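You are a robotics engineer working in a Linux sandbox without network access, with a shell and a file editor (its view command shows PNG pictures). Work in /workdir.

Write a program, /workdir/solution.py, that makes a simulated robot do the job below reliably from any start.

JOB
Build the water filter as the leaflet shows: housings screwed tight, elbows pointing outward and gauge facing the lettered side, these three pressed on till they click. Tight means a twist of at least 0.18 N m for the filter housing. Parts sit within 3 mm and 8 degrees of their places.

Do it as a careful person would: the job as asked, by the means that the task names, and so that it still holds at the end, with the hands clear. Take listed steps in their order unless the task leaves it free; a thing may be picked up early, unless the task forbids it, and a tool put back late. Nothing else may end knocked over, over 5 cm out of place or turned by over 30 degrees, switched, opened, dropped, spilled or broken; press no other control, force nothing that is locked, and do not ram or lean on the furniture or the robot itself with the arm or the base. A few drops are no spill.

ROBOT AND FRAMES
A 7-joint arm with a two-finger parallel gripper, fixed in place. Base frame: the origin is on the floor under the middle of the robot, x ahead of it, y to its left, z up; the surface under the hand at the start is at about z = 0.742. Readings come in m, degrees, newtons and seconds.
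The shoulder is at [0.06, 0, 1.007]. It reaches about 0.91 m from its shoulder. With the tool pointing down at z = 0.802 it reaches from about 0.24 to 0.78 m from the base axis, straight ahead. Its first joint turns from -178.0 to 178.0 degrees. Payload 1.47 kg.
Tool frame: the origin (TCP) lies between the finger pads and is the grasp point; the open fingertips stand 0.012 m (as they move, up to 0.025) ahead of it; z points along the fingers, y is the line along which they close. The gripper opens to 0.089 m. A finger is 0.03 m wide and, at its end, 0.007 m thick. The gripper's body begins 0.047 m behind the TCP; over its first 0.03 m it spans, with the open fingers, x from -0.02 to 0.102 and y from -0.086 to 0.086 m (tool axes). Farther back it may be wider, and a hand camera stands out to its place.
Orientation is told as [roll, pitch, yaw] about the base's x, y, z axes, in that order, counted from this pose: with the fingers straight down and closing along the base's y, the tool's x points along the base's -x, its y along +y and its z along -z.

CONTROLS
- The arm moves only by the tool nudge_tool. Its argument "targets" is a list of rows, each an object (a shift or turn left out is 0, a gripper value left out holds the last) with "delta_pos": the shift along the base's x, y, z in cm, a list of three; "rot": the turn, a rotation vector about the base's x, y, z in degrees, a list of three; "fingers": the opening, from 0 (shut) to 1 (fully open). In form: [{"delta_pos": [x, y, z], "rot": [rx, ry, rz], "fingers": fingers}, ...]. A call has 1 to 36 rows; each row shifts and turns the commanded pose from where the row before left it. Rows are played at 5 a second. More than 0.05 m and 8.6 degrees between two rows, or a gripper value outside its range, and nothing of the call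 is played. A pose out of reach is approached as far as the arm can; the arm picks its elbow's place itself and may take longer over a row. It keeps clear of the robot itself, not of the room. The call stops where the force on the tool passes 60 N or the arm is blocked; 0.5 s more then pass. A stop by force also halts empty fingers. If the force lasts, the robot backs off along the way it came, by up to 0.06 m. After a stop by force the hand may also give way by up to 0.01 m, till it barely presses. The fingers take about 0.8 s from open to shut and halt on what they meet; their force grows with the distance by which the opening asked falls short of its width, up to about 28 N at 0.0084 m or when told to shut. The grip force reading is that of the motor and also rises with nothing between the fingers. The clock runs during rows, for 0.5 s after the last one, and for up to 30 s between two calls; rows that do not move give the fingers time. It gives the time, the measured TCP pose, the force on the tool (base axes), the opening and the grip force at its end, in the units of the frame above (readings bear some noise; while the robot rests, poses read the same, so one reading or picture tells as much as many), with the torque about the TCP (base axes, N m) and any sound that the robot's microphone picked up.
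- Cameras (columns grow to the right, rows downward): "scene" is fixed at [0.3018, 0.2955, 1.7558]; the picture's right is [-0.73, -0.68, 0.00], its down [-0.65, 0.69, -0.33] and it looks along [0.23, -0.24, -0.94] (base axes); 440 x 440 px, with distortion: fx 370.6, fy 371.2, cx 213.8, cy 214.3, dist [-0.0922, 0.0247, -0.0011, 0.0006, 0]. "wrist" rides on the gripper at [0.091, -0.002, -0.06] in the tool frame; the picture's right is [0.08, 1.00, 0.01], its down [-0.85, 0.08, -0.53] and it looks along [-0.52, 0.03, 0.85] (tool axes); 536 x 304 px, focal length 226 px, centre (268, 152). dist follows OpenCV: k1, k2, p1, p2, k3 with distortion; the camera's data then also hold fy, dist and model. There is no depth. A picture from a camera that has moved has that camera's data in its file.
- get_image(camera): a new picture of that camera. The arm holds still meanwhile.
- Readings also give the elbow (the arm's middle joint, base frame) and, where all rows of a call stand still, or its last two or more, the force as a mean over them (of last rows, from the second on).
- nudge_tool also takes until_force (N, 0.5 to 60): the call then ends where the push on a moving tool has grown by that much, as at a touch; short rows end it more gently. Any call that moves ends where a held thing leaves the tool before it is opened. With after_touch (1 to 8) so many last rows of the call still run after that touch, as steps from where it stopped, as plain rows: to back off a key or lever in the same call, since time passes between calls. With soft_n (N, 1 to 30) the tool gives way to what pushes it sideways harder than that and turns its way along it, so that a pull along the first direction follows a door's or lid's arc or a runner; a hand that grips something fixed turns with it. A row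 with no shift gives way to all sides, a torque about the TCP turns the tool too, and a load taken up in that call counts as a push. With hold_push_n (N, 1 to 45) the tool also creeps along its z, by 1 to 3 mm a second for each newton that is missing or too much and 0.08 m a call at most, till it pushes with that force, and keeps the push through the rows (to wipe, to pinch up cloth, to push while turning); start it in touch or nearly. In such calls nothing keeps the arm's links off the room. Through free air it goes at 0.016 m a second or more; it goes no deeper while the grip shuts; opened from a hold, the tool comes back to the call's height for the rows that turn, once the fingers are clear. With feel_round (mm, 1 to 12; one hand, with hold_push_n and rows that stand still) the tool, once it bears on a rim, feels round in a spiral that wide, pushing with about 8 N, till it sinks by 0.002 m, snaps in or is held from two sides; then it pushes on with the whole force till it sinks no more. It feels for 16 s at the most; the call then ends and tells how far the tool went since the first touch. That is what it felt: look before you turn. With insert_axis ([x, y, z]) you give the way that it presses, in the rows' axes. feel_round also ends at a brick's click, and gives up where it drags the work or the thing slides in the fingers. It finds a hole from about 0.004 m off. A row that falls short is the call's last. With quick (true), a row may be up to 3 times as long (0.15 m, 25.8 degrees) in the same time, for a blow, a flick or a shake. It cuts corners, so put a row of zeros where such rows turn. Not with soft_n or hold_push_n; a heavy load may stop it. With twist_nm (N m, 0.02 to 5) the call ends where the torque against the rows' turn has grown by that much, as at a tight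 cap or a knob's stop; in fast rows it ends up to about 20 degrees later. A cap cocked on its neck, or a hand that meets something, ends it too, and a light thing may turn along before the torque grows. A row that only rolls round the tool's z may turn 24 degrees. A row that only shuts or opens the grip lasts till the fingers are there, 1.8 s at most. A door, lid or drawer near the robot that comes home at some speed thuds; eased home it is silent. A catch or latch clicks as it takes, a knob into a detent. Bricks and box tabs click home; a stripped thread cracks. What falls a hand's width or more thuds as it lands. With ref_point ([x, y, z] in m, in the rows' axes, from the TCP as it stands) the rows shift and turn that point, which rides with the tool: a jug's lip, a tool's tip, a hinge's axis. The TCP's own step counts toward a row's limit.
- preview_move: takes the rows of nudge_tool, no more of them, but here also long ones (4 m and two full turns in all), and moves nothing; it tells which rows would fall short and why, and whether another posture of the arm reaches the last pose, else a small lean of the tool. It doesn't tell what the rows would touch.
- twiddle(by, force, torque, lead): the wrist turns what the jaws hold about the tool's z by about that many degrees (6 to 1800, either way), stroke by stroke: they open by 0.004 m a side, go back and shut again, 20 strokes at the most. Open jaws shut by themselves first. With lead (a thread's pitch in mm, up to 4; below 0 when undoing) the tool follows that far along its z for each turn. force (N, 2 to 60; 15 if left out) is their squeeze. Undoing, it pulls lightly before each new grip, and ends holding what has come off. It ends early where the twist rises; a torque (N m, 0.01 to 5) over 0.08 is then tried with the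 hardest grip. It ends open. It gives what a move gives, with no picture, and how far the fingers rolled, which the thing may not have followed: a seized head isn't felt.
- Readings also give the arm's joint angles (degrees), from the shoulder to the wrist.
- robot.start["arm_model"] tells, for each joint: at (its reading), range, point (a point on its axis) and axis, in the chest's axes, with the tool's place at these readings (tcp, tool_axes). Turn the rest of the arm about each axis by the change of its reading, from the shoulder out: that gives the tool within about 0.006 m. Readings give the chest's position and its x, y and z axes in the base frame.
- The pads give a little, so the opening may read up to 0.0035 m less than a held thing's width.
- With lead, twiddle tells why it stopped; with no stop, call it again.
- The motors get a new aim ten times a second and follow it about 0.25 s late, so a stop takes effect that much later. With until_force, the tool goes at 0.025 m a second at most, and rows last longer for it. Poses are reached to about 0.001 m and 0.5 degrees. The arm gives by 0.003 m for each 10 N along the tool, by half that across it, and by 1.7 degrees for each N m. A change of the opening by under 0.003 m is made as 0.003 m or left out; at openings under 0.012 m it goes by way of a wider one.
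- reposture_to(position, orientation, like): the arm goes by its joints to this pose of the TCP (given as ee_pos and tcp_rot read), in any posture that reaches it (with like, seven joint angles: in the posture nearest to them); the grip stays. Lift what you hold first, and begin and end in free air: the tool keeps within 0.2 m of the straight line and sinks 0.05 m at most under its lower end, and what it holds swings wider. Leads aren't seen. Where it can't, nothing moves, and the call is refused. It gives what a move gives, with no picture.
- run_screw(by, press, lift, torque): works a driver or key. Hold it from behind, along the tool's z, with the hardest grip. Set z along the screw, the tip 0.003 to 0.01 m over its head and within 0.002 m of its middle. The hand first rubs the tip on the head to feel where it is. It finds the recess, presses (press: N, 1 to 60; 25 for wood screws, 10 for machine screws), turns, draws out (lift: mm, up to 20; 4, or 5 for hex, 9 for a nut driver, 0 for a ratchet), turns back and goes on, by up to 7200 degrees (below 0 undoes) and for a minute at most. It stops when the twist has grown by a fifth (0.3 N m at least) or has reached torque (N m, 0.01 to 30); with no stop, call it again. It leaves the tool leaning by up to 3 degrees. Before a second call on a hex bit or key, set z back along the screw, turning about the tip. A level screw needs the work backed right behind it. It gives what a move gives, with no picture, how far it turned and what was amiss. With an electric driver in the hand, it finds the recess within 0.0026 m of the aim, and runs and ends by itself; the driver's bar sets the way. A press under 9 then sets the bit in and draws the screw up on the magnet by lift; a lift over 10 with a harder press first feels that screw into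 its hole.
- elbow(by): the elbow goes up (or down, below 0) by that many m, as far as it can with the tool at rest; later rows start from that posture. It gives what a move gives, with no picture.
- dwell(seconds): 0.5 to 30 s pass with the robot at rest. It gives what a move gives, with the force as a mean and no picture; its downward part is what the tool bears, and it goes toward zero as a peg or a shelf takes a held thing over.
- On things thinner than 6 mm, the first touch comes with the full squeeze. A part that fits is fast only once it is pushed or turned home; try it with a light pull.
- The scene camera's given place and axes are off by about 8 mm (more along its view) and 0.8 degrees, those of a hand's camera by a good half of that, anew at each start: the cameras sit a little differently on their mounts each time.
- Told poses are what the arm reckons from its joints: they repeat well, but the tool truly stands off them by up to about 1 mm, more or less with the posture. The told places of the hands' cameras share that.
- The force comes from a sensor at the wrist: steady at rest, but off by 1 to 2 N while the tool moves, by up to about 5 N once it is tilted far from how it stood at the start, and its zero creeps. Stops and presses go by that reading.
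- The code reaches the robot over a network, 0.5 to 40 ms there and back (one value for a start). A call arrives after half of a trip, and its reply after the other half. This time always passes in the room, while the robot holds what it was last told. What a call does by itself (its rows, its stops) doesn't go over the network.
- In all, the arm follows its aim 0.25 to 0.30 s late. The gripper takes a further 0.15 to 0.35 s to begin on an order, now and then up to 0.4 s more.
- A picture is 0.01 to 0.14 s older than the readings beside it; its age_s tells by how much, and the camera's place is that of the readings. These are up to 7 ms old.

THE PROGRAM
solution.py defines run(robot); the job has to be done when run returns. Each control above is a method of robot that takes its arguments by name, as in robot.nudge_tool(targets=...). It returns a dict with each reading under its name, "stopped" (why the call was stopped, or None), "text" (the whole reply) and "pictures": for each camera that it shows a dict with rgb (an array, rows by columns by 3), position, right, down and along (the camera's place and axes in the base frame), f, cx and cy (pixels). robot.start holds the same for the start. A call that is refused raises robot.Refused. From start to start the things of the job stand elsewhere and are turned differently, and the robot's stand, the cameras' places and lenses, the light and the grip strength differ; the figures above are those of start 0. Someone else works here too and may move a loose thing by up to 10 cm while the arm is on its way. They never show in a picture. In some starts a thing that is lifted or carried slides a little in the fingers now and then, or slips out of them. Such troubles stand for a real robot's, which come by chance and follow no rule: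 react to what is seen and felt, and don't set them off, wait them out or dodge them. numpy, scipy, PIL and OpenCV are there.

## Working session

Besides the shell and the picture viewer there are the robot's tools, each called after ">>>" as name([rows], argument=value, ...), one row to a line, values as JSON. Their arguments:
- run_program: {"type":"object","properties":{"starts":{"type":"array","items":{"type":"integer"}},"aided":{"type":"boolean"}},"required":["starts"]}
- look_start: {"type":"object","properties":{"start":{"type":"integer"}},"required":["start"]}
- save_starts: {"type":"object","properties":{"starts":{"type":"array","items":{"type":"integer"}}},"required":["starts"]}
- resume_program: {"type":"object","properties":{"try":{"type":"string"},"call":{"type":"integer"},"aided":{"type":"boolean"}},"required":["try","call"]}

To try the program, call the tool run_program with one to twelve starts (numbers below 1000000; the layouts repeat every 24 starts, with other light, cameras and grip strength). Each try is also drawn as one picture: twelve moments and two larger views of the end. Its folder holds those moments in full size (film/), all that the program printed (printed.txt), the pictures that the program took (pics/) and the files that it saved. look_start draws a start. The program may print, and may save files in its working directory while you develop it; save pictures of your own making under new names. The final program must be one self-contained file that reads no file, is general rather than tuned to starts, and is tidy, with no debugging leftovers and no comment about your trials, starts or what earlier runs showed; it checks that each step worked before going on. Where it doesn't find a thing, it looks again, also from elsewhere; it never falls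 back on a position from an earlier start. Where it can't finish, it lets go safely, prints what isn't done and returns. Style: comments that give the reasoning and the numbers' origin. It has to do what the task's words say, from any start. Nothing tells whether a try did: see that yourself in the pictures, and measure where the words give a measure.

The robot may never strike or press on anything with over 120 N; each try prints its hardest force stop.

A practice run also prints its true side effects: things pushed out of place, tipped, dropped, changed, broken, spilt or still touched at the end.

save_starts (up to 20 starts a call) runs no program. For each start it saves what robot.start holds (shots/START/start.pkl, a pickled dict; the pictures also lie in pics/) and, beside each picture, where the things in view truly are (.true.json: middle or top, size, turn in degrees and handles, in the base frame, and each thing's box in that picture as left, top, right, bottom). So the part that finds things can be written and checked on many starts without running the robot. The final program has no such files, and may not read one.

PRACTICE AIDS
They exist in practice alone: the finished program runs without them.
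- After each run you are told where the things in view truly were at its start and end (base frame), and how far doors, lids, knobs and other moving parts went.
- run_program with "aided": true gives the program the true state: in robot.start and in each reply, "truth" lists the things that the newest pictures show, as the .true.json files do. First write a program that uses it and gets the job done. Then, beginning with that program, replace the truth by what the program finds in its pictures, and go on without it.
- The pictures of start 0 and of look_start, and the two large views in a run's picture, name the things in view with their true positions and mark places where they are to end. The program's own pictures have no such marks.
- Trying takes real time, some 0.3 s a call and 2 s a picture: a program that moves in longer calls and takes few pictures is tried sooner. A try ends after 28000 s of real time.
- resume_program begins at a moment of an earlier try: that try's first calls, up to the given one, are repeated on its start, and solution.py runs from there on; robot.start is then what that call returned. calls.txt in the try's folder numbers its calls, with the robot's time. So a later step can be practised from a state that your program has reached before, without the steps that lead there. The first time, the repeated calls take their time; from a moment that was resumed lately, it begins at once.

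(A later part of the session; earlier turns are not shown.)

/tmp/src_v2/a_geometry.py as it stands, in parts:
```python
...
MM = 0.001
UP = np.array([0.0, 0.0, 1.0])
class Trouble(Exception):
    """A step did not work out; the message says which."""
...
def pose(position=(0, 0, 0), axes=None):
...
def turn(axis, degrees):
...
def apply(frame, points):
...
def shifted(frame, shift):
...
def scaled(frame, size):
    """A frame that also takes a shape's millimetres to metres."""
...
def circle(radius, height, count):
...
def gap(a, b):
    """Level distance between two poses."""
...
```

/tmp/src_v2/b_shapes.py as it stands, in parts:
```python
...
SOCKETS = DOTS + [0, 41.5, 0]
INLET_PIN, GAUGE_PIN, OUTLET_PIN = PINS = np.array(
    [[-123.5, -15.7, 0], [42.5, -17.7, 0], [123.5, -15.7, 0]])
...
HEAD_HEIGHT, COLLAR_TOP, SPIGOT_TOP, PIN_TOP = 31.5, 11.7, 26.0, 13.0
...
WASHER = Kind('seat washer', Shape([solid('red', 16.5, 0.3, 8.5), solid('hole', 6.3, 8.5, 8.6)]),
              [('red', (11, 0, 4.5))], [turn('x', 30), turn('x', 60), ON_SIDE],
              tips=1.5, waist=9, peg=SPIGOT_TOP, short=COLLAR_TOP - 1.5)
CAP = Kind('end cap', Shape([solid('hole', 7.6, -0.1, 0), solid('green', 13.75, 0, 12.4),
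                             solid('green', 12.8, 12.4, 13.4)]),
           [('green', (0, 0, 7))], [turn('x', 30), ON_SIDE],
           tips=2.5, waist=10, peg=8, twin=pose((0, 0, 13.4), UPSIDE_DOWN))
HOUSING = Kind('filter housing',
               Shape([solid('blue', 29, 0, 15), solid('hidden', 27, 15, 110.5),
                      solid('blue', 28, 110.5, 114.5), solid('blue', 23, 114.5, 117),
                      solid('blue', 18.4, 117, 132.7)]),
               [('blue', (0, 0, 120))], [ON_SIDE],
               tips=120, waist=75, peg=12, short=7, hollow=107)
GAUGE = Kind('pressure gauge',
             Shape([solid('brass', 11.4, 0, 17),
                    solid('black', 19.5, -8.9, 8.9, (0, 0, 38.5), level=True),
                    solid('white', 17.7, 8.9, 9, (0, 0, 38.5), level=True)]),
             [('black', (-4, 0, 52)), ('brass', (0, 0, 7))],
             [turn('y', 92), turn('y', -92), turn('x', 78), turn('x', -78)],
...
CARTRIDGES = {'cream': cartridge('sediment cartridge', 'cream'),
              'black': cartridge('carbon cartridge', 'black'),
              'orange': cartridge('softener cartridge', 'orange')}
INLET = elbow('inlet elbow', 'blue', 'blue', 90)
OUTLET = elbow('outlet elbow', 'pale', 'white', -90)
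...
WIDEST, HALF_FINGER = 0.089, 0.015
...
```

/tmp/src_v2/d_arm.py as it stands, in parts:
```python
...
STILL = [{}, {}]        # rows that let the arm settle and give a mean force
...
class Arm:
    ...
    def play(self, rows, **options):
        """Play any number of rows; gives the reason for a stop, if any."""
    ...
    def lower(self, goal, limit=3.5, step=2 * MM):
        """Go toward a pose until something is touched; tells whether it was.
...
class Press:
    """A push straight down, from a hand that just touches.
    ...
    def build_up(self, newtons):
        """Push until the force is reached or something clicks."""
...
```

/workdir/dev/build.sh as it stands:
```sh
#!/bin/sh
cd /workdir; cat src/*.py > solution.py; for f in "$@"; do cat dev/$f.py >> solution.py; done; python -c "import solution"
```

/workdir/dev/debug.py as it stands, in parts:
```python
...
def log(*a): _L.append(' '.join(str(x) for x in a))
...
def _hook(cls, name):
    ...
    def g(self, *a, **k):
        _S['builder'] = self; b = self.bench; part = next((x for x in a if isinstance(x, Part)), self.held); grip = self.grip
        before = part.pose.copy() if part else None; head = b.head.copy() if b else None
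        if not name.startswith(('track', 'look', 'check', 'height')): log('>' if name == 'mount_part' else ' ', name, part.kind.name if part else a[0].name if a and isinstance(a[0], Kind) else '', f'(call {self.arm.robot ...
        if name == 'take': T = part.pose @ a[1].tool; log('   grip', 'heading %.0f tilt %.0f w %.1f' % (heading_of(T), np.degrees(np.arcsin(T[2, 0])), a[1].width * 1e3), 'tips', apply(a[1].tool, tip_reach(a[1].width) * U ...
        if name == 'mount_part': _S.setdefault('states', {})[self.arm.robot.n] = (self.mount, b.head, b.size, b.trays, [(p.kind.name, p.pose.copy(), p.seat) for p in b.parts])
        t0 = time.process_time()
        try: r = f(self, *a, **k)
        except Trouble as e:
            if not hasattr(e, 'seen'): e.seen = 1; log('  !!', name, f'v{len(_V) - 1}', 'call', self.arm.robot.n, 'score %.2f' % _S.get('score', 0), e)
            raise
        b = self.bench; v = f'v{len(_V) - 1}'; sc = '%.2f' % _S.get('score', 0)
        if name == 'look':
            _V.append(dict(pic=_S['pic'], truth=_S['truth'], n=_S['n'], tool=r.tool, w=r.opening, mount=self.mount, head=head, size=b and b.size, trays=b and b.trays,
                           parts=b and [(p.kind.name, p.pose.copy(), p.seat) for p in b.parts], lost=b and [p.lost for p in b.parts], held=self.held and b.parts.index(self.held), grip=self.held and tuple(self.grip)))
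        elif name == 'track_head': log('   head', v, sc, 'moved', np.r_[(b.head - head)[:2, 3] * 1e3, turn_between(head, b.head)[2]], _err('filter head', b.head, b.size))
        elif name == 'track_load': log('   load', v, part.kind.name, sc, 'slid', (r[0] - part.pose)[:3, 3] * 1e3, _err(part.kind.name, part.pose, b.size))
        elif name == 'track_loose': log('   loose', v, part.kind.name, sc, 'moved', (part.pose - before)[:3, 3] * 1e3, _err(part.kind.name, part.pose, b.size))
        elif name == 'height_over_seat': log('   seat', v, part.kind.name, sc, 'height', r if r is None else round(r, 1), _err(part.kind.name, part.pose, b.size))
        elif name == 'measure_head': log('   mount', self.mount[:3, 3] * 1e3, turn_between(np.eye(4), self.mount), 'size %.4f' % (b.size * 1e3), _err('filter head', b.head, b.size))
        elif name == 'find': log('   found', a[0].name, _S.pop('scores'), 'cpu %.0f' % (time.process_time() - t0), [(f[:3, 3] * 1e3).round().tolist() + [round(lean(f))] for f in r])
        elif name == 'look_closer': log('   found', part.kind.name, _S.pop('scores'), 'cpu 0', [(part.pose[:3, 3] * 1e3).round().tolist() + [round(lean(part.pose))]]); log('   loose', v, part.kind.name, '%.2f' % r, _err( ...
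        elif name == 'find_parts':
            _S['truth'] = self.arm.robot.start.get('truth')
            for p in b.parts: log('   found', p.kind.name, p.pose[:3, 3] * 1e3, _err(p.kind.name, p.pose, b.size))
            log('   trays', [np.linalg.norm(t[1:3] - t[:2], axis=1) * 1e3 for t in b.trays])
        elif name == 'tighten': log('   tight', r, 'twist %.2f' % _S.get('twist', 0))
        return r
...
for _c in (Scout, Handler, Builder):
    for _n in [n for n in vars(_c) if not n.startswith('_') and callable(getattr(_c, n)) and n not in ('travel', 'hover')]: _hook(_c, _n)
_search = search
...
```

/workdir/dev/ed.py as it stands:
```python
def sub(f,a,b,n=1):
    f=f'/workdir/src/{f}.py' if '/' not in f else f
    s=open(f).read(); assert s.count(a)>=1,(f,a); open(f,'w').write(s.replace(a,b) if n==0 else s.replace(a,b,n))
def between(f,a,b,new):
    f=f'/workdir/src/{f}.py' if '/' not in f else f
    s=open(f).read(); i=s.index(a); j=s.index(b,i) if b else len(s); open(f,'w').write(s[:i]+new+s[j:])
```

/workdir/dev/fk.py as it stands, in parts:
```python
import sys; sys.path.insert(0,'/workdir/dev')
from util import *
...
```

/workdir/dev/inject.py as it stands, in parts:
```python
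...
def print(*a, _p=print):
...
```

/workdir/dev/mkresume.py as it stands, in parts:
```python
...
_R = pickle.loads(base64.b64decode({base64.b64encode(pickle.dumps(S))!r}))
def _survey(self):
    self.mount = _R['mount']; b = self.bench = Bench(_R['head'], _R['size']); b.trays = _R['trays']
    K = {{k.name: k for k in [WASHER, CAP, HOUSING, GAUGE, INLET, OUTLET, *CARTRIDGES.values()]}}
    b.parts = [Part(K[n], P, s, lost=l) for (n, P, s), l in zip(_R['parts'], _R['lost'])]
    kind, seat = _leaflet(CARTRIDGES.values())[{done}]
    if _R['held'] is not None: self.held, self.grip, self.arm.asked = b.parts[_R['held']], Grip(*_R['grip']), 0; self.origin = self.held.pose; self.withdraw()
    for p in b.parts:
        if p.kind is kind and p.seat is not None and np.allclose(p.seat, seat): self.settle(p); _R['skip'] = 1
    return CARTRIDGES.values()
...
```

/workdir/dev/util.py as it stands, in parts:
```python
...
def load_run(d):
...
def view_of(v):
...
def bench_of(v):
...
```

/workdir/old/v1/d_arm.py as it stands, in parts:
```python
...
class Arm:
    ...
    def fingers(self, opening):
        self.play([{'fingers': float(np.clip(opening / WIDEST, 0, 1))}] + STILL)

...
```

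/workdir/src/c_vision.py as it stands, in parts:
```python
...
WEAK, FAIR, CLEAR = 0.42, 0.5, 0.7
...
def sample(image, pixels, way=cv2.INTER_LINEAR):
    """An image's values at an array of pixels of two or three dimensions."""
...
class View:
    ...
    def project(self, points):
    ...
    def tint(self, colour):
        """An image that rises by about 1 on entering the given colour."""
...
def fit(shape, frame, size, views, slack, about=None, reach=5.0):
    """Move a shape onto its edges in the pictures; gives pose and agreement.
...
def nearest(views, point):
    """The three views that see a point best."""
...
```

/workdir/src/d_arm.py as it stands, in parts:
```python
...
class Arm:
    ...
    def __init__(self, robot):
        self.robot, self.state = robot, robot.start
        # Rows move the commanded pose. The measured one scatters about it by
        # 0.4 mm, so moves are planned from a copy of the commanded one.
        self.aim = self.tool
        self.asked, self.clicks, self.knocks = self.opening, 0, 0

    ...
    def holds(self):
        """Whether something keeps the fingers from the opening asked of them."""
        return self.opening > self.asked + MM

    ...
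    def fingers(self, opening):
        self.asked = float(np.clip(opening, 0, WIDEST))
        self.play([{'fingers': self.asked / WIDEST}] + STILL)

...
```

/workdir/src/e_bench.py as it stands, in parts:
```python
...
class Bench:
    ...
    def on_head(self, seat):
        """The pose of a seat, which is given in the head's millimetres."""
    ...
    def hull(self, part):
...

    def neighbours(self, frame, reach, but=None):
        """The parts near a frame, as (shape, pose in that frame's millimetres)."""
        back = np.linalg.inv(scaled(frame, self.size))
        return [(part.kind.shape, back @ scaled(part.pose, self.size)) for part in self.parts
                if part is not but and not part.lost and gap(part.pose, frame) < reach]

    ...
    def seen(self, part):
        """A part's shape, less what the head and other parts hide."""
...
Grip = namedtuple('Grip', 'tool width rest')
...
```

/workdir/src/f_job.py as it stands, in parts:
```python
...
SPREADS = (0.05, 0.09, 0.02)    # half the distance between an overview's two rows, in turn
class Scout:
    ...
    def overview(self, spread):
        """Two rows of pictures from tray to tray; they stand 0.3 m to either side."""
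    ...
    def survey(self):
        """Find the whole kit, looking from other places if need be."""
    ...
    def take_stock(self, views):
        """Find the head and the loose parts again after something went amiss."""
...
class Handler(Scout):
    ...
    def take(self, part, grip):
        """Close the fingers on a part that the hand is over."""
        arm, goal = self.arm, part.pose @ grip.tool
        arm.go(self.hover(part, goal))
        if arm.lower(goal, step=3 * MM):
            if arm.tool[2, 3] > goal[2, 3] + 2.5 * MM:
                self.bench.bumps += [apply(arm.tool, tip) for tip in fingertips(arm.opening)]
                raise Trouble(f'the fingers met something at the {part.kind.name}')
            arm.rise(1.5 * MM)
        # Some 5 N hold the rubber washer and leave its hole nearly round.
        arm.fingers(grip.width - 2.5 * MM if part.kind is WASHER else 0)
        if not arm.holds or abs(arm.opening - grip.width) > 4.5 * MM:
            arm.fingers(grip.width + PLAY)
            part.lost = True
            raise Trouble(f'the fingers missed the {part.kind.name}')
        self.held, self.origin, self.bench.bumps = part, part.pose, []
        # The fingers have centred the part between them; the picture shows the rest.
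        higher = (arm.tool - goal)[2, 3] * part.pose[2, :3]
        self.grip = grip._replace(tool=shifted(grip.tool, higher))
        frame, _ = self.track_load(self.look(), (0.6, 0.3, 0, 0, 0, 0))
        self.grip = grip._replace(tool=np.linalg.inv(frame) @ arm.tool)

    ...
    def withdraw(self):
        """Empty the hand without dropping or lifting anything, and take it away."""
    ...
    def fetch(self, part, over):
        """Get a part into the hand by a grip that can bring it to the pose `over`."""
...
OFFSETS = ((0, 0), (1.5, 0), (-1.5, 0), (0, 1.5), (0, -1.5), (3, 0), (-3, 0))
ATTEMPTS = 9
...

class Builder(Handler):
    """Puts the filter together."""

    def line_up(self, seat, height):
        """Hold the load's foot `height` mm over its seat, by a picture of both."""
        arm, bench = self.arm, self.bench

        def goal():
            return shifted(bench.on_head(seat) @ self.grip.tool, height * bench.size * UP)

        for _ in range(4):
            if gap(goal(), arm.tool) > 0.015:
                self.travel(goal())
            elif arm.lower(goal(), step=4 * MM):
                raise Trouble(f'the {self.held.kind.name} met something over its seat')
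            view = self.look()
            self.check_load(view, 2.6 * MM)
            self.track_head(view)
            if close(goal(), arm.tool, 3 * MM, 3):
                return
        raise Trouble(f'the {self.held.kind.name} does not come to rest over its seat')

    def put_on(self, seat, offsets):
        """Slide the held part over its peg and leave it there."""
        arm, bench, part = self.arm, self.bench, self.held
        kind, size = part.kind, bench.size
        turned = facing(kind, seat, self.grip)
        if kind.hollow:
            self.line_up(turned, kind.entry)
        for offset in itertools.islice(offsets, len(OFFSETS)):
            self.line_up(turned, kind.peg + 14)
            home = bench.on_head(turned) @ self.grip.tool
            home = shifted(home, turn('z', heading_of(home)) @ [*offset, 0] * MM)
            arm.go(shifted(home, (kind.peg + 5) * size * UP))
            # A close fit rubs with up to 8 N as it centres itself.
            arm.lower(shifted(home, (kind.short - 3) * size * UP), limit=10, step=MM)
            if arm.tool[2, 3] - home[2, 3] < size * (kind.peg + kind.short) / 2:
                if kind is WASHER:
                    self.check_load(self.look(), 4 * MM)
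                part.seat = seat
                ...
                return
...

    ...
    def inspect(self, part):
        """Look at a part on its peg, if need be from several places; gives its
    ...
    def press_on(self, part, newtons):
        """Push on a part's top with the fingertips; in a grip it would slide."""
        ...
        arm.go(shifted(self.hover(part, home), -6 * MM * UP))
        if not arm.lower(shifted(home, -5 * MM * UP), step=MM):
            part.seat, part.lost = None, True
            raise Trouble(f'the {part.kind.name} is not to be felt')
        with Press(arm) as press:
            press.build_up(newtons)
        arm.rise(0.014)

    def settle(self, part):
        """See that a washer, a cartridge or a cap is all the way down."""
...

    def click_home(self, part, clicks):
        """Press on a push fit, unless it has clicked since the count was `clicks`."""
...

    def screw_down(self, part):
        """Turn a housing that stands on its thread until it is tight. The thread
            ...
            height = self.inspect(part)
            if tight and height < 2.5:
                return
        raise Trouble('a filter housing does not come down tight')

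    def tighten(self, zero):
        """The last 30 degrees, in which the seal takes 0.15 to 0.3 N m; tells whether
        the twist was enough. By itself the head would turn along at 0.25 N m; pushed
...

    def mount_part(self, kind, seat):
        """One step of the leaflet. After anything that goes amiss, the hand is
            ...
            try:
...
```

View /workdir/tmp/m.png

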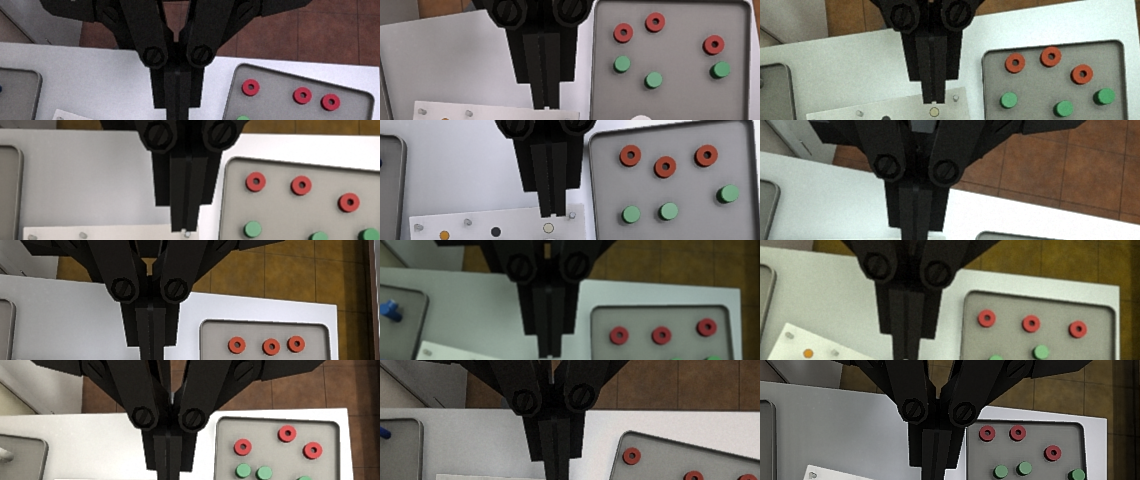

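```bash
cd /workdir && cat > dev/t19.py <<'E'
import sys,re; sys.path.insert(0,'dev')
from util import *
R=[]
for d in sorted(glob.glob('runs/02[23]*')+glob.glob('runs/019*')):
    r=d[5:]; V=load_run(r)
    for m in re.findall(r'   seat v(\d+) seat washer',open(d+'/log.txt').read()):
        v=V[int(m)]; w=view_of(v); b=bench_of(v); p=min((p for p in b.parts if p.kind is WASHER and p.seat is not None),key=lambda p:gap(p.pose,w.tool)); seat=scaled(b.on_head(p.seat),b.size)
        P=[w.project(apply(seat, points)) for points in (circle(11, 8.5, 36), circle(22, COLLAR_TOP, 36))]
        c=P[1].mean(0); A=np.array([[-3,0,110+3*c[0]],[0,-3,110+3*c[1]]]); im=cv2.warpAffine(np.clip(w.rgb,0,255).astype(np.uint8),A,(220,220),flags=cv2.INTER_CUBIC)
        for q in P[1]: cv2.circle(im,tuple(np.round(q@A[:,:2].T+A[:,2]).astype(int).tolist()),2,(255,0,255) if sample(w.tint('red'),q[None])[0]>1.2 else (0,255,0),-1)
        R.append(([np.mean(sample(w.tint('red'),q) > 1.2) for q in P],r,m,im))
R.sort(key=lambda x:-x[0][1]); print([round(float(x[0][1]),2) for x in R],[x[1:3] for x in R[:5]])
ims=[]
for s in range(24,36):
    V=load_run(f'022_start{s}'); f=next(i for i,v in enumerate(V) if v['head'] is not None); v=V[f+6]
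    ims.append(np.array(Image.open(v['file']).convert('RGB'))[:130,170:445])
Image.fromarray(np.vstack([np.hstack([x[3] for x in R[:5]])]+[np.hstack(ims[i:i+4]) for i in (0,4,8)])).save('tmp/m.png')
E
python dev/t19.py
```

```text
[0.33, 0.33, 0.31, 0.31, 0.31, 0.31, 0.31, 0.28, 0.28, 0.03, 0.0, 0.0, 0.0, 0.0, 0.0, 0.0, 0.0, 0.0, 0.0, 0.0, 0.0, 0.0, 0.0, 0.0, 0.0, 0.0, 0.0, 0.0, 0.0, 0.0, 0.0, 0.0, 0.0, 0.0, 0.0, 0.0, 0.0, 0.0, 0.0, 0.0, 0.0, 0.0, 0.0, 0.0, 0.0, 0.0, 0.0, 0.0, 0.0, 0.0, 0.0, 0.0, 0.0, 0.0, 0.0, 0.0, 0.0, 0.0, 0.0, 0.0, 0.0, 0.0, 0.0, 0.0, 0.0, 0.0, 0.0, 0.0, 0.0, 0.0] [('022_start28', '38'), ('022_start28', '44'), ('022_start24', '26'), ('022_start24', '27'), ('022_start24', '33')]
```

View /workdir/tmp/m.png

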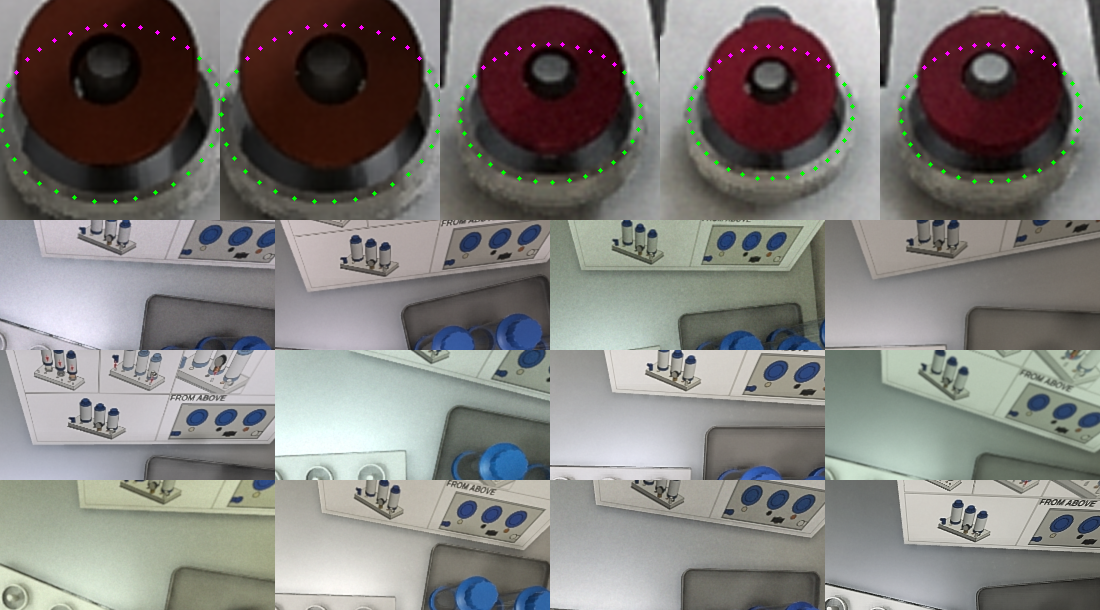

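>>> resume_program(try="023_start28", call=82, aided=true)

```text
start 28: the program ran to its end; ended at 219 s after 30 calls; force stops 0; side effects: none; picture: runs/024_start28/film.png
truly, at the start (base frame, m): filter head middle [0.52, -0.095, 0.773], turned -90.0 degrees; seat washer middle [0.393, 0.251, 0.753], turned -158.0 degrees; end cap middle [0.457, 0.281, 0.755], turned -107.0 degrees; sediment cartridge middle [0.549, 0.115, 0.795], turned -56.0 degrees; seat washer middle [0.406, 0.185, 0.753], turned 14.0 degrees; end cap middle [0.479, 0.186, 0.755], turned 29.0 degrees; carbon cartridge middle [0.579, 0.195, 0.795], turned -54.0 degrees; seat washer middle [0.383, 0.13, 0.753], turned 1.0 degrees; end cap middle [0.48, 0.126, 0.755], turned -95.0 degrees; softener cartridge middle [0.574, 0.279, 0.795], turned -6.0 degrees; inlet elbow middle [0.354, -0.306, 0.765], turned 11.0 degrees; outlet elbow middle [0.329, -0.47, 0.765], turned 0.0 degrees; filter housing middle [0.539, -0.344, 0.815], turned -86.0 degrees; pressure gauge middle [0.418, -0.419, 0.778], turned -141.0 degrees; filter housing middle [0.493, -0.421, 0.815], turned 69.0 degrees; filter housing middle [0.521, -0.501, 0.815], turned 130.0 degrees
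truly, at the end (base frame, m): filter head middle [0.52, -0.095, 0.773], turned -90.0 degrees; seat washer middle [0.393, 0.251, 0.753], turned -158.0 degrees; end cap middle [0.457, 0.281, 0.755], turned -107.0 degrees; sediment cartridge middle [0.549, 0.115, 0.795], turned -56.0 degrees; seat washer middle [0.538, -0.095, 0.78], turned -56.0 degrees; end cap middle [0.479, 0.186, 0.755], turned 29.0 degrees; carbon cartridge middle [0.579, 0.195, 0.795], turned -54.0 degrees; seat washer middle [0.538, -0.18, 0.78], turned -18.0 degrees; end cap middle [0.48, 0.126, 0.755], turned -95.0 degrees; softener cartridge middle [0.574, 0.279, 0.795], turned -6.0 degrees; inlet elbow middle [0.354, -0.306, 0.765], turned 11.0 degrees; outlet elbow middle [0.329, -0.47, 0.765], turned 0.0 degrees; filter housing middle [0.539, -0.344, 0.815], turned -86.0 degrees; pressure gauge middle [0.418, -0.419, 0.778], turned -141.0 degrees; filter housing middle [0.493, -0.421, 0.815], turned 69.0 degrees; filter housing middle [0.521, -0.501, 0.815], turned 130.0 degrees
The filter is built.
```

```bash
cd /workdir; dev/calls 024_start28 5 26 120; grep "seat v\|head v\|!!" runs/024_start28/log.txt | cut -c1-100
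```

```text
5 3  [.5411 -.0954 .8334] [.0 -.1 -179.7] F [-.12 .03 .16] T [-.02 -.05 .01] w .018 .1 -6.4
6 30 until_force: 3.5 [.541 -.0952 .8319] [.0 -.1 -179.7] F [-.2 -.1 .3] T [-.01 -.01 .0] w .018 .0 -6.3 ["stopped in ro
7 2  [.5412 -.0952 .832] [.0 -.1 -179.7] F [-.04 .16 .2] T [-.04 -.03 .0] w .018 .0 -6.3
8 5  [.5397 -.0948 .8299] [.0 -.2 -179.7] F [-.51 -.38 1.88] T [-.04 .04 .01] w .018 .9 -6.1
9 5  [.5391 -.0949 .8268] [.0 -.1 -179.7] F [-.38 .16 .67] T [.02 -.02 .0] w .018 .1 -6.1
10 5  [.5377 -.0948 .8249] [.0 -.1 -179.7] F [.03 -.02 .17] T [-.01 .01 .0] w .018 .1 -6.2
11 5  [.5372 -.0944 .8217] [.0 -.1 -179.7] F [.04 .12 .17] T [-.01 -.02 .01] w .018 .2 -6.0
12 5  [.5366 -.0947 .8197] [.0 -.1 -179.7] F [.03 .08 .17] T [.04 -.04 .01] w .018 .0 -6.0
13 5  [.5357 -.0944 .8175] [.0 -.1 -179.7] F [.05 .09 .1] T [-.02 -.01 .01] w .018 .0 -5.9
14 5  [.5346 -.0943 .8146] [.0 -.1 -179.7] F [-.06 .12 .02] T [.0 -.05 .0] w .018 .1 -5.8
15 5  [.534 -.0937 .8128] [.0 -.1 -179.7] F [-.51 .14 2.19] T [-.06 .04 .01] w .018 .0 -5.7
16 5  [.534 -.0939 .8129] [.0 .0 -179.7] F [.08 .16 5.58] T [-.03 .03 .03] w .018 .1 -5.7
17 5  [.534 -.0939 .8129] [.0 .1 -179.7] F [-1.12 -.1 1.74] T [.06 .16 .01] w .018 .1 -5.7
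18 5  [.5339 -.0939 .8129] [.0 .2 -179.7] F [-.33 .13 13.61] T [.04 .13 -.01] w .018 .1 -5.7
19 5  [.5339 -.0937 .8129] [.1 .3 -179.7] F [-1.46 -.22 18.75] T [.08 .31 .01] w .0183 1.1 -5.6
20 5  [.5338 -.0938 .8129] [.1 .4 -179.7] F [-1.09 .6 2.32] T [.08 .25 -.03] w .0183 .3 -5.7
21 8  [.5412 -.0951 .8322] [.0 -.1 -179.7] F [-.02 .13 .01] T [.0 .0 .01] w .018 .0 -6.4
22 4  [.5411 -.095 .8456] [.0 -.1 -179.7] F [-.15 .24 .0] T [-.02 -.03 .01] w .018 .1 -7.0
23 3  [.5411 -.095 .8456] [.0 -.1 -179.7] F [-.07 .11 -.1] T [.01 -.01 .01] w .0468 .2 -7.0
24 5  [.5378 -.0952 .8502] [.0 -.1 -179.7] F [-.14 .12 .02] T [.0 -.05 .01] w .0471 .0 -7.4
25 3  [.5376 -.0948 .8374] [.3 .2 -179.8] F [.17 .2 -.05] T [-.02 -.05 .01] w .0468 .1 -6.5
   head v0 0.92 moved [0.  0.1 0. ]  ERR [-0.4 -0.3  0.7  0.4] tilt 0/0.0
   seat v0 seat washer 0.92 height 16.0  ERR [-1.2 -0.1  5.   0. ] tilt 21/0.0
   head v1 0.98 moved [ 0.1 -0.   0. ]  ERR [-0.3 -0.4  0.7  0.4] tilt 0/0.0
   seat v1 seat washer 0.98 height 0.0  ERR [-0.1 -0.1  0.1  0. ] tilt 0/0.0
```

```bash
cd /workdir && dev/build.sh debug; python dev/mkresume.py 021_start8 47 2
```

```text
call 160
```

>>> resume_program(try="021_start8", call=160, aided=true)

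```text
start 8: the program ran to its end; ended at 539 s after 88 calls; force stops 0; side effects: none; picture: runs/025_start8/film.png
truly, at the start (base frame, m): filter head middle [0.59, 0.019, 0.762], turned -107.0 degrees; seat washer middle [0.442, 0.411, 0.743], turned -110.0 degrees; end cap middle [0.514, 0.45, 0.746], turned -131.0 degrees; sediment cartridge middle [0.591, 0.437, 0.783], turned -90.0 degrees; seat washer middle [0.442, 0.323, 0.743], turned -116.0 degrees; end cap middle [0.495, 0.342, 0.746], turned -135.0 degrees; carbon cartridge middle [0.629, 0.334, 0.783], turned -41.0 degrees; seat washer middle [0.442, 0.241, 0.743], turned -166.0 degrees; end cap middle [0.522, 0.261, 0.746], turned 53.0 degrees; softener cartridge middle [0.608, 0.276, 0.783], turned -146.0 degrees; inlet elbow middle [0.421, -0.208, 0.755], turned -14.0 degrees; outlet elbow middle [0.427, -0.355, 0.755], turned 136.0 degrees; filter housing middle [0.584, -0.202, 0.803], turned 87.0 degrees; pressure gauge middle [0.482, -0.289, 0.767], turned -39.0 degrees; filter housing middle [0.614, -0.273, 0.803], turned -177.0 degrees; filter housing middle [0.589, -0.367, 0.803], turned -76.0 degrees
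truly, at the end (base frame, m): filter head middle [0.59, 0.019, 0.762], turned -107.0 degrees; seat washer middle [0.63, 0.092, 0.77], turned -135.0 degrees; end cap middle [0.514, 0.45, 0.746], turned -131.0 degrees; sediment cartridge middle [0.591, 0.437, 0.783], turned -90.0 degrees; end cap middle [0.495, 0.342, 0.746], turned -135.0 degrees; carbon cartridge middle [0.607, 0.014, 0.818], turned -68.0 degrees; end cap middle [0.522, 0.261, 0.746], turned 53.0 degrees; softener cartridge middle [0.584, -0.063, 0.818], turned 1.0 degrees; inlet elbow middle [0.421, -0.208, 0.755], turned -14.0 degrees; outlet elbow middle [0.427, -0.355, 0.755], turned 136.0 degrees; filter housing middle [0.584, -0.202, 0.803], turned 87.0 degrees; pressure gauge middle [0.482, -0.289, 0.767], turned -39.0 degrees; filter housing middle [0.614, -0.273, 0.803], turned -177.0 degrees; filter housing middle [0.589, -0.367, 0.803], turned -76.0 degrees; parts tray middle [0.541, -0.291, 0.742], turned -94.0 degrees
The filter is built.
```

```bash
cd /workdir; grep -m1 "loose v.* outlet" runs/022_start31/log.txt | cut -c1-40; dev/build.sh debug inject; python dev/mkresume.py 022_start31 $(grep -m1 -o "loose v[0-9]* outlet" runs/022_start31/log.txt | tr -dc 0-9) 2
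```

```text
   loose v96 outlet elbow 0.92 moved [0.
call 553
```

>>> resume_program(try="022_start31", call=553, aided=true)

```text
start 31: the program ran to its end; ended at 1023 s after 8 calls; force stops 0; side effects: filter outlet is still touched; picture: runs/026_start31/film.png
truly, at the start (base frame, m): filter head middle [0.547, 0.041, 0.777], turned -105.0 degrees; seat washer middle [0.425, 0.456, 0.755], turned 95.0 degrees; end cap middle [0.499, 0.457, 0.757], turned 106.0 degrees; sediment cartridge middle [0.608, 0.443, 0.8], turned -176.0 degrees; seat washer middle [0.439, 0.367, 0.755], turned 134.0 degrees; end cap middle [0.502, 0.386, 0.757], turned -26.0 degrees; carbon cartridge middle [0.579, 0.384, 0.8], turned -113.0 degrees; seat washer middle [0.437, 0.284, 0.755], turned 86.0 degrees; end cap middle [0.511, 0.282, 0.757], turned -17.0 degrees; softener cartridge middle [0.598, 0.281, 0.8], turned 62.0 degrees; inlet elbow middle [0.382, -0.161, 0.768], turned -37.0 degrees; filter housing middle [0.508, -0.183, 0.822], turned 69.0 degrees; filter housing middle [0.519, -0.258, 0.822], turned 25.0 degrees; filter housing middle [0.497, -0.354, 0.822], turned 2.0 degrees; parts tray middle [0.532, 0.363, 0.753], turned -91.0 degrees
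truly, at the end (base frame, m): filter head middle [0.547, 0.041, 0.777], turned -105.0 degrees; sediment cartridge middle [0.588, 0.124, 0.839], turned 132.0 degrees; carbon cartridge middle [0.566, 0.036, 0.839], turned -166.0 degrees; softener cartridge middle [0.542, -0.052, 0.839], turned 40.0 degrees; inlet elbow middle [0.541, 0.185, 0.798], turned -104.0 degrees; outlet elbow middle [0.338, -0.3, 0.768], turned -3.0 degrees; filter housing middle [0.589, 0.124, 0.852], turned -139.0 degrees; pressure gauge middle [0.4, -0.256, 0.781], turned -66.0 degrees; filter housing middle [0.565, 0.036, 0.852], turned 108.0 degrees; filter housing middle [0.542, -0.053, 0.852], turned 44.0 degrees; parts tray middle [0.46, -0.261, 0.753], turned -102.0 degrees
line 1985, in run
    try: _run(rec)
         ~~~~^^^^^
  File "solution.py", line 1890, in run
    builder.mount_part(*steps[0])
    ~~~~~~~~~~~~~~~~~~^^^^^^^^^^^
  File "solution.py", line 1952, in g
    try: r = f(self, *a, **k)
             ~^^^^^^^^^^^^^^^
  File "solution.py", line 1852, in mount_part
    self.put_on(seat, offsets)
    ~~~~~~~~~~~^^^^^^^^^^^^^^^
  File "solution.py", line 1999, in _drop
    _left[key] -= 1; b = self.bench; relief = b.relief(without=part)
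                                              ~~~~~~~~^^^^^^^^^^^^^^
  File "solution.py", line 1115, in relief
    if part not in without:
       ^^^^^^^^^^^^^^^^^^^
TypeError: argument of type 'Part' is not iterable
```

```bash
cd /workdir && sed -i 's/without=part)/without=[part])/' dev/inject.py dev/t16.py; dev/build.sh debug inject; python dev/mkresume.py 022_start31 96 2
```

```text
call 553
```

>>> resume_program(try="022_start31", call=553, aided=true)

```text
start 31: the program ran to its end; ended at 1528 s after 218 calls; force stops 0; side effects: none; picture: runs/027_start31/film.png
truly, at the start (base frame, m): filter head middle [0.547, 0.041, 0.777], turned -105.0 degrees; seat washer middle [0.425, 0.456, 0.755], turned 95.0 degrees; end cap middle [0.499, 0.457, 0.757], turned 106.0 degrees; sediment cartridge middle [0.608, 0.443, 0.8], turned -176.0 degrees; seat washer middle [0.439, 0.367, 0.755], turned 134.0 degrees; end cap middle [0.502, 0.386, 0.757], turned -26.0 degrees; carbon cartridge middle [0.579, 0.384, 0.8], turned -113.0 degrees; seat washer middle [0.437, 0.284, 0.755], turned 86.0 degrees; end cap middle [0.511, 0.282, 0.757], turned -17.0 degrees; softener cartridge middle [0.598, 0.281, 0.8], turned 62.0 degrees; inlet elbow middle [0.382, -0.161, 0.768], turned -37.0 degrees; filter housing middle [0.508, -0.183, 0.822], turned 69.0 degrees; filter housing middle [0.519, -0.258, 0.822], turned 25.0 degrees; filter housing middle [0.497, -0.354, 0.822], turned 2.0 degrees; parts tray middle [0.532, 0.363, 0.753], turned -91.0 degrees
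truly, at the end (base frame, m): filter head middle [0.547, 0.041, 0.777], turned -105.0 degrees; sediment cartridge middle [0.588, 0.124, 0.839], turned 132.0 degrees; carbon cartridge middle [0.566, 0.036, 0.839], turned -166.0 degrees; softener cartridge middle [0.542, -0.052, 0.839], turned 40.0 degrees; inlet elbow middle [0.541, 0.185, 0.798], turned -104.0 degrees; outlet elbow middle [0.47, -0.082, 0.798], turned -108.0 degrees; filter housing middle [0.589, 0.124, 0.852], turned -139.0 degrees; pressure gauge middle [0.492, 0.008, 0.811], turned -105.0 degrees; filter housing middle [0.565, 0.036, 0.852], turned 108.0 degrees; filter housing middle [0.542, -0.053, 0.852], turned 44.0 degrees; parts tray middle [0.46, -0.261, 0.753], turned -102.0 degrees
The filter is built.
```

```bash
cd /workdir && dev/rec 027_start31 "" 4 | cut -c1-900
```

```text
pressure gauge (call 109) 
   loose v21 0.90 0/0.0; grip -156,-8; INJ; found pre 0.64/0.67 [545,-225,764,94]; loose v33 1.00 95/93.5; loose v34 0.68 95/93.5; grip -42,-8; park@165; loose v36 0.81 95/94.1; grip -166,-29; park@178; loose v38 0.81 0/0.0; grip 150,-8; put_on@193; seat v41 0.87 height 0.9 0/0.0; press_on@204
```

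```bash
cd /workdir; for s in 24 28; do grep -A4 "grip heading" runs/023_start$s/log.txt | grep -o "w [0-9.]* [0-9.]* q\|w [0-9.]* tips" | tr '\n' ' '; echo; done; sed -n '/^class Builder/,$p' src/f_job.py | sed -n '/def screw_down/,$p' | wc -l
```

```text
w 31.1 tips w 0.0452 0.1 q w 0.0452 0.0 q w 0.0308 5.3 q w 31.0 tips w 0.0452 0.1 q w 0.0452 0.1 q w 0.0304 5.6 q w 31.0 tips w 0.0452 0.1 q w 0.0452 0.0 q w 0.03 4.1 q 
w 32.7 tips w 0.0465 0.0 q w 0.0465 0.0 q w 0.0329 5.4 q w 32.7 tips w 0.0471 0.1 q w 0.0471 0.0 q w 0.0325 6.1 q w 32.7 tips w 0.0468 0.0 q w 0.0468 0.0 q w 0.0316 3.5 q 
103
```

```bash
cd /workdir && cat > /tmp/e6.py <<'E'
import sys; sys.path.insert(0,'/workdir/dev')
from ed import *
sub('d_arm',"self.asked, self.clicks, self.knocks = self.opening, 0, 0","self.clicks, self.knocks = 0, 0")
sub('d_arm','''        """Whether something keeps the fingers from the opening asked of them."""
        return self.opening > self.asked + MM''','''        """Whether the fingers press on something other than each other."""
        return self.state['grip_force'] > 1.5 and self.opening > 3 * MM''')
sub('d_arm','''        self.asked = float(np.clip(opening, 0, WIDEST))
        self.play([{'fingers': self.asked / WIDEST}] + STILL)''','''        self.play([{'fingers': float(np.clip(opening / WIDEST, 0, 1))}] + STILL)''')
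sub('f_job',"Some 5 N hold","Some 6 N hold")
sub('f_job',"grip.width - 2.5 * MM","grip.width - 2.8 * MM")
sub('f_job','''

class Builder(Handler):''','''

class Step:
    """One part of the leaflet, with its seat in the head's millimetres."""

    def __init__(self, kind, at, yaw=0):
        self.kind, self.seat = kind, pose(at, turn('z', yaw))
        self.offsets = itertools.cycle(OFFSETS)
        self.part, self.checked, self.setbacks = None, False, 0

    @property
    def done(self):
        return self.checked and self.part.seat is not None


def leaflet(cartridges):
    """The leaflet's steps in its order."""
    # The sockets farthest from a part's tray come first, so that nothing is
    # carried over what has just been mounted.
    sockets = list(zip(SOCKETS, cartridges))
    return ([Step(WASHER, at) for at, _ in sockets[::-1]]
            + [Step(kind, at + 9 * UP) for at, kind in sockets[::-1]]
            + [Step(CAP, at + 94 * UP) for at, _ in sockets[::-1]]
            + [Step(HOUSING, at) for at, _ in sockets]
            + [Step(INLET, INLET_PIN, 180), Step(OUTLET, OUTLET_PIN), Step(GAUGE, GAUGE_PIN, -90)])


class Builder(Handler):''')
between('f_job','    def click_home(self','    def screw_down(','''    def click_home(self, part):
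        """Press on a push fit, unless it has clicked as it was put on."""
        self.inspect(part)
        if not part.fast:
            self.press_on(part, 50)     # the hardest fits take about 42 N
        if not part.fast:
            height = self.inspect(part)
            if height > 2 * part.kind.short:    # surely loose, so it can be taken off again
                part.seat = None
            if height > part.kind.short / 3:
                raise Trouble(f'the {part.kind.name} does not click')

''')
sub('f_job','''            self.line_up(turned, kind.entry)
        for offset in itertools.islice(offsets, len(OFFSETS)):''','''            self.line_up(turned, kind.entry)
        for offset in itertools.islice(offsets, len(OFFSETS)):''')
sub('f_job','''            arm.lower(shifted(home, (kind.short - 3) * size * UP), limit=10, step=MM)
            if arm.tool''','''            with self.listening(part):
                arm.lower(shifted(home, (kind.short - 3) * size * UP), limit=10, step=MM)
            if part.fast or arm.tool''')
sub('f_job','''        if not arm.lower(shifted(home, -5 * MM * UP), step=MM):
            part.seat, part.lost = None, True
            raise Trouble(f'the {part.kind.name} is not to be felt')
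        with Press(arm) as press:
            press.build_up(newtons)
''','''        with self.listening(part):
            if not arm.lower(shifted(home, -5 * MM * UP), step=MM):
                part.seat, part.lost = None, True
                raise Trouble(f'the {part.kind.name} is not to be felt')
            with Press(arm) as press:
                press.build_up(newtons)
''')
sub('f_job','''    def line_up(self''','''    @contextlib.contextmanager
    def listening(self, part):
        """A push fit is fast if a click is heard meanwhile."""
        clicks = self.arm.clicks
        try:
            yield
        finally:
            part.fast |= part.kind.side is not None and self.arm.clicks > clicks

    def line_up(self''')
sub('f_job','''            if tight and height < 2.5:
                return
''','''            if tight and height < 2.5:
                return
            if height > (HOUSING.peg + HOUSING.short) / 2:
                part.seat, part.fast = None, False
                raise Trouble('a filter housing does not take its thread')
''')
between('f_job','    def mount_part(self',None,'''    def mount_part(self, step):
        """Do a step, or what is left of it."""
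        bench, kind = self.bench, step.kind
        step.checked = False
        if step.part is None or step.part.seat is not step.seat:
            step.part = min((p for p in bench.parts if p.kind is kind and p.seat is None),
                            key=lambda p: p.lost + gap(p.pose, bench.head))
            if step.part.lost:
                raise Trouble(f'the {kind.name} is not to be seen')
            self.fetch(step.part, bench.on_head(shifted(step.seat, kind.entry * UP)))
            self.put_on(step.seat, step.offsets)
        if kind is HOUSING:
            self.screw_down(step.part)
        elif kind.side is None:
            self.settle(step.part)
        else:
            self.click_home(step.part)
        step.checked = True

    def recover(self, step):
        """Empty the hand and see how things are after a setback in a step."""
        bench = self.bench
        if self.held is step.part and gap(self.arm.tool, bench.on_head(step.seat)) < 0.02:
            step.part.seat = step.seat      # if it has fallen here, then onto its peg
        self.withdraw()
        views = self.overview(SPREADS[step.setbacks % len(SPREADS)])
        self.take_stock(views)
        # What fell may have knocked a cartridge or a cap off its seat.
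        for part in bench.uppermost():
            near = nearest(views, part.pose[:3, 3])
            _, score = fit(bench.seen(part), part.pose, bench.size, near, (1, 1, 1, 0, 0, 0))
            if score < CLEAR and not part.fast and part is not step.part:
                self.settle(part)

    def build(self, steps):
        """Work through the steps, always at the first that is not done."""
        amiss = False
        while step := next((step for step in steps if not step.done), None):
            try:
                if amiss:
                    self.recover(step)
                self.mount_part(step)
                amiss = False
            except Trouble as trouble:
                amiss, step.setbacks = True, step.setbacks + 1
                # After three knocks, something unseen must be in the arm's way.
                if step.setbacks == ATTEMPTS or self.arm.knocks > 2:
                    raise
                print(f'Trying again: {trouble}.')

    def stand_clear(self):
        for _ in range(3):
            with contextlib.suppress(Trouble):
                self.withdraw()
                return
        print('Not done: the hand could not be taken clear.')


def run(robot):
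    builder = Builder(robot)
    steps = leaflet(CARTRIDGES.values())
    try:
        steps = leaflet(builder.survey())
        builder.build(steps)
        print('The filter is built.')
    except Trouble as trouble:
        left = ', '.join(step.kind.name for step in steps if not step.done)
        print(f'Not done: {trouble}. Still to mount: {left}.')
    finally:
        builder.stand_clear()
''')
sub('f_job',"if self.held is step.part and gap(","if self.held and self.held is step.part and gap(")
sub('e_bench','''    def neighbours(self''','''    def uppermost(self):
        """The mounted parts that no other covers."""
        mounted = [part for part in self.parts if part.seat is not None]
        mounted.sort(key=lambda part: self.hull(part)[:, 2].max())
        return list({tuple(part.seat[:2, 3]): part for part in mounted}.values())

    def neighbours(self''')
sub('dev/debug.py',"a[0].name if a and isinstance(a[0], Kind) else ''","a[0].name if a and isinstance(a[0], Kind) else a[0].kind.name if a and isinstance(a[0], Step) else ''")
sub('dev/debug.py',"log('>' if name == 'mount_part' else ' '","log('>' if name == 'mount_part' and not a[0].setbacks else ' '")
sub('dev/debug.py',"not in ('travel', 'hover')","not in ('travel', 'hover', 'listening')")
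sub('dev/mkresume.py',"self.held, self.grip, self.arm.asked = b.parts[_R['held']], Grip(*_R['grip']), 0","self.held, self.grip = b.parts[_R['held']], Grip(*_R['grip'])")
sub('dev/mkresume.py',"kind, seat = _leaflet(CARTRIDGES.values())[{done}]","st = _leaflet(CARTRIDGES.values())[{done}]; kind, seat = st.kind, st.seat; log('resumed')")
E
python /tmp/e6.py && python dev/lint.py
```

```text
long 1902         if self.held and self.held is step.part and gap(self
```

```bash
cd /workdir && cat > /tmp/e7.py <<'E'
import sys; sys.path.insert(0,'/workdir/dev')
from ed import *
sub('f_job','''        if self.held and self.held is step.part and gap(self.arm.tool, bench.on_head(step.seat)) < 0.02:
''','''        over_seat = gap(self.arm.tool, bench.on_head(step.seat)) < 0.02
        if over_seat and self.held and self.held is step.part:
''')
sub('f_job',"return self.checked and self.part.seat is not None","return self.checked and self.part.seat is self.seat")
E
python /tmp/e7.py && python dev/lint.py; dev/build.sh debug
```

```text
(no output)
```

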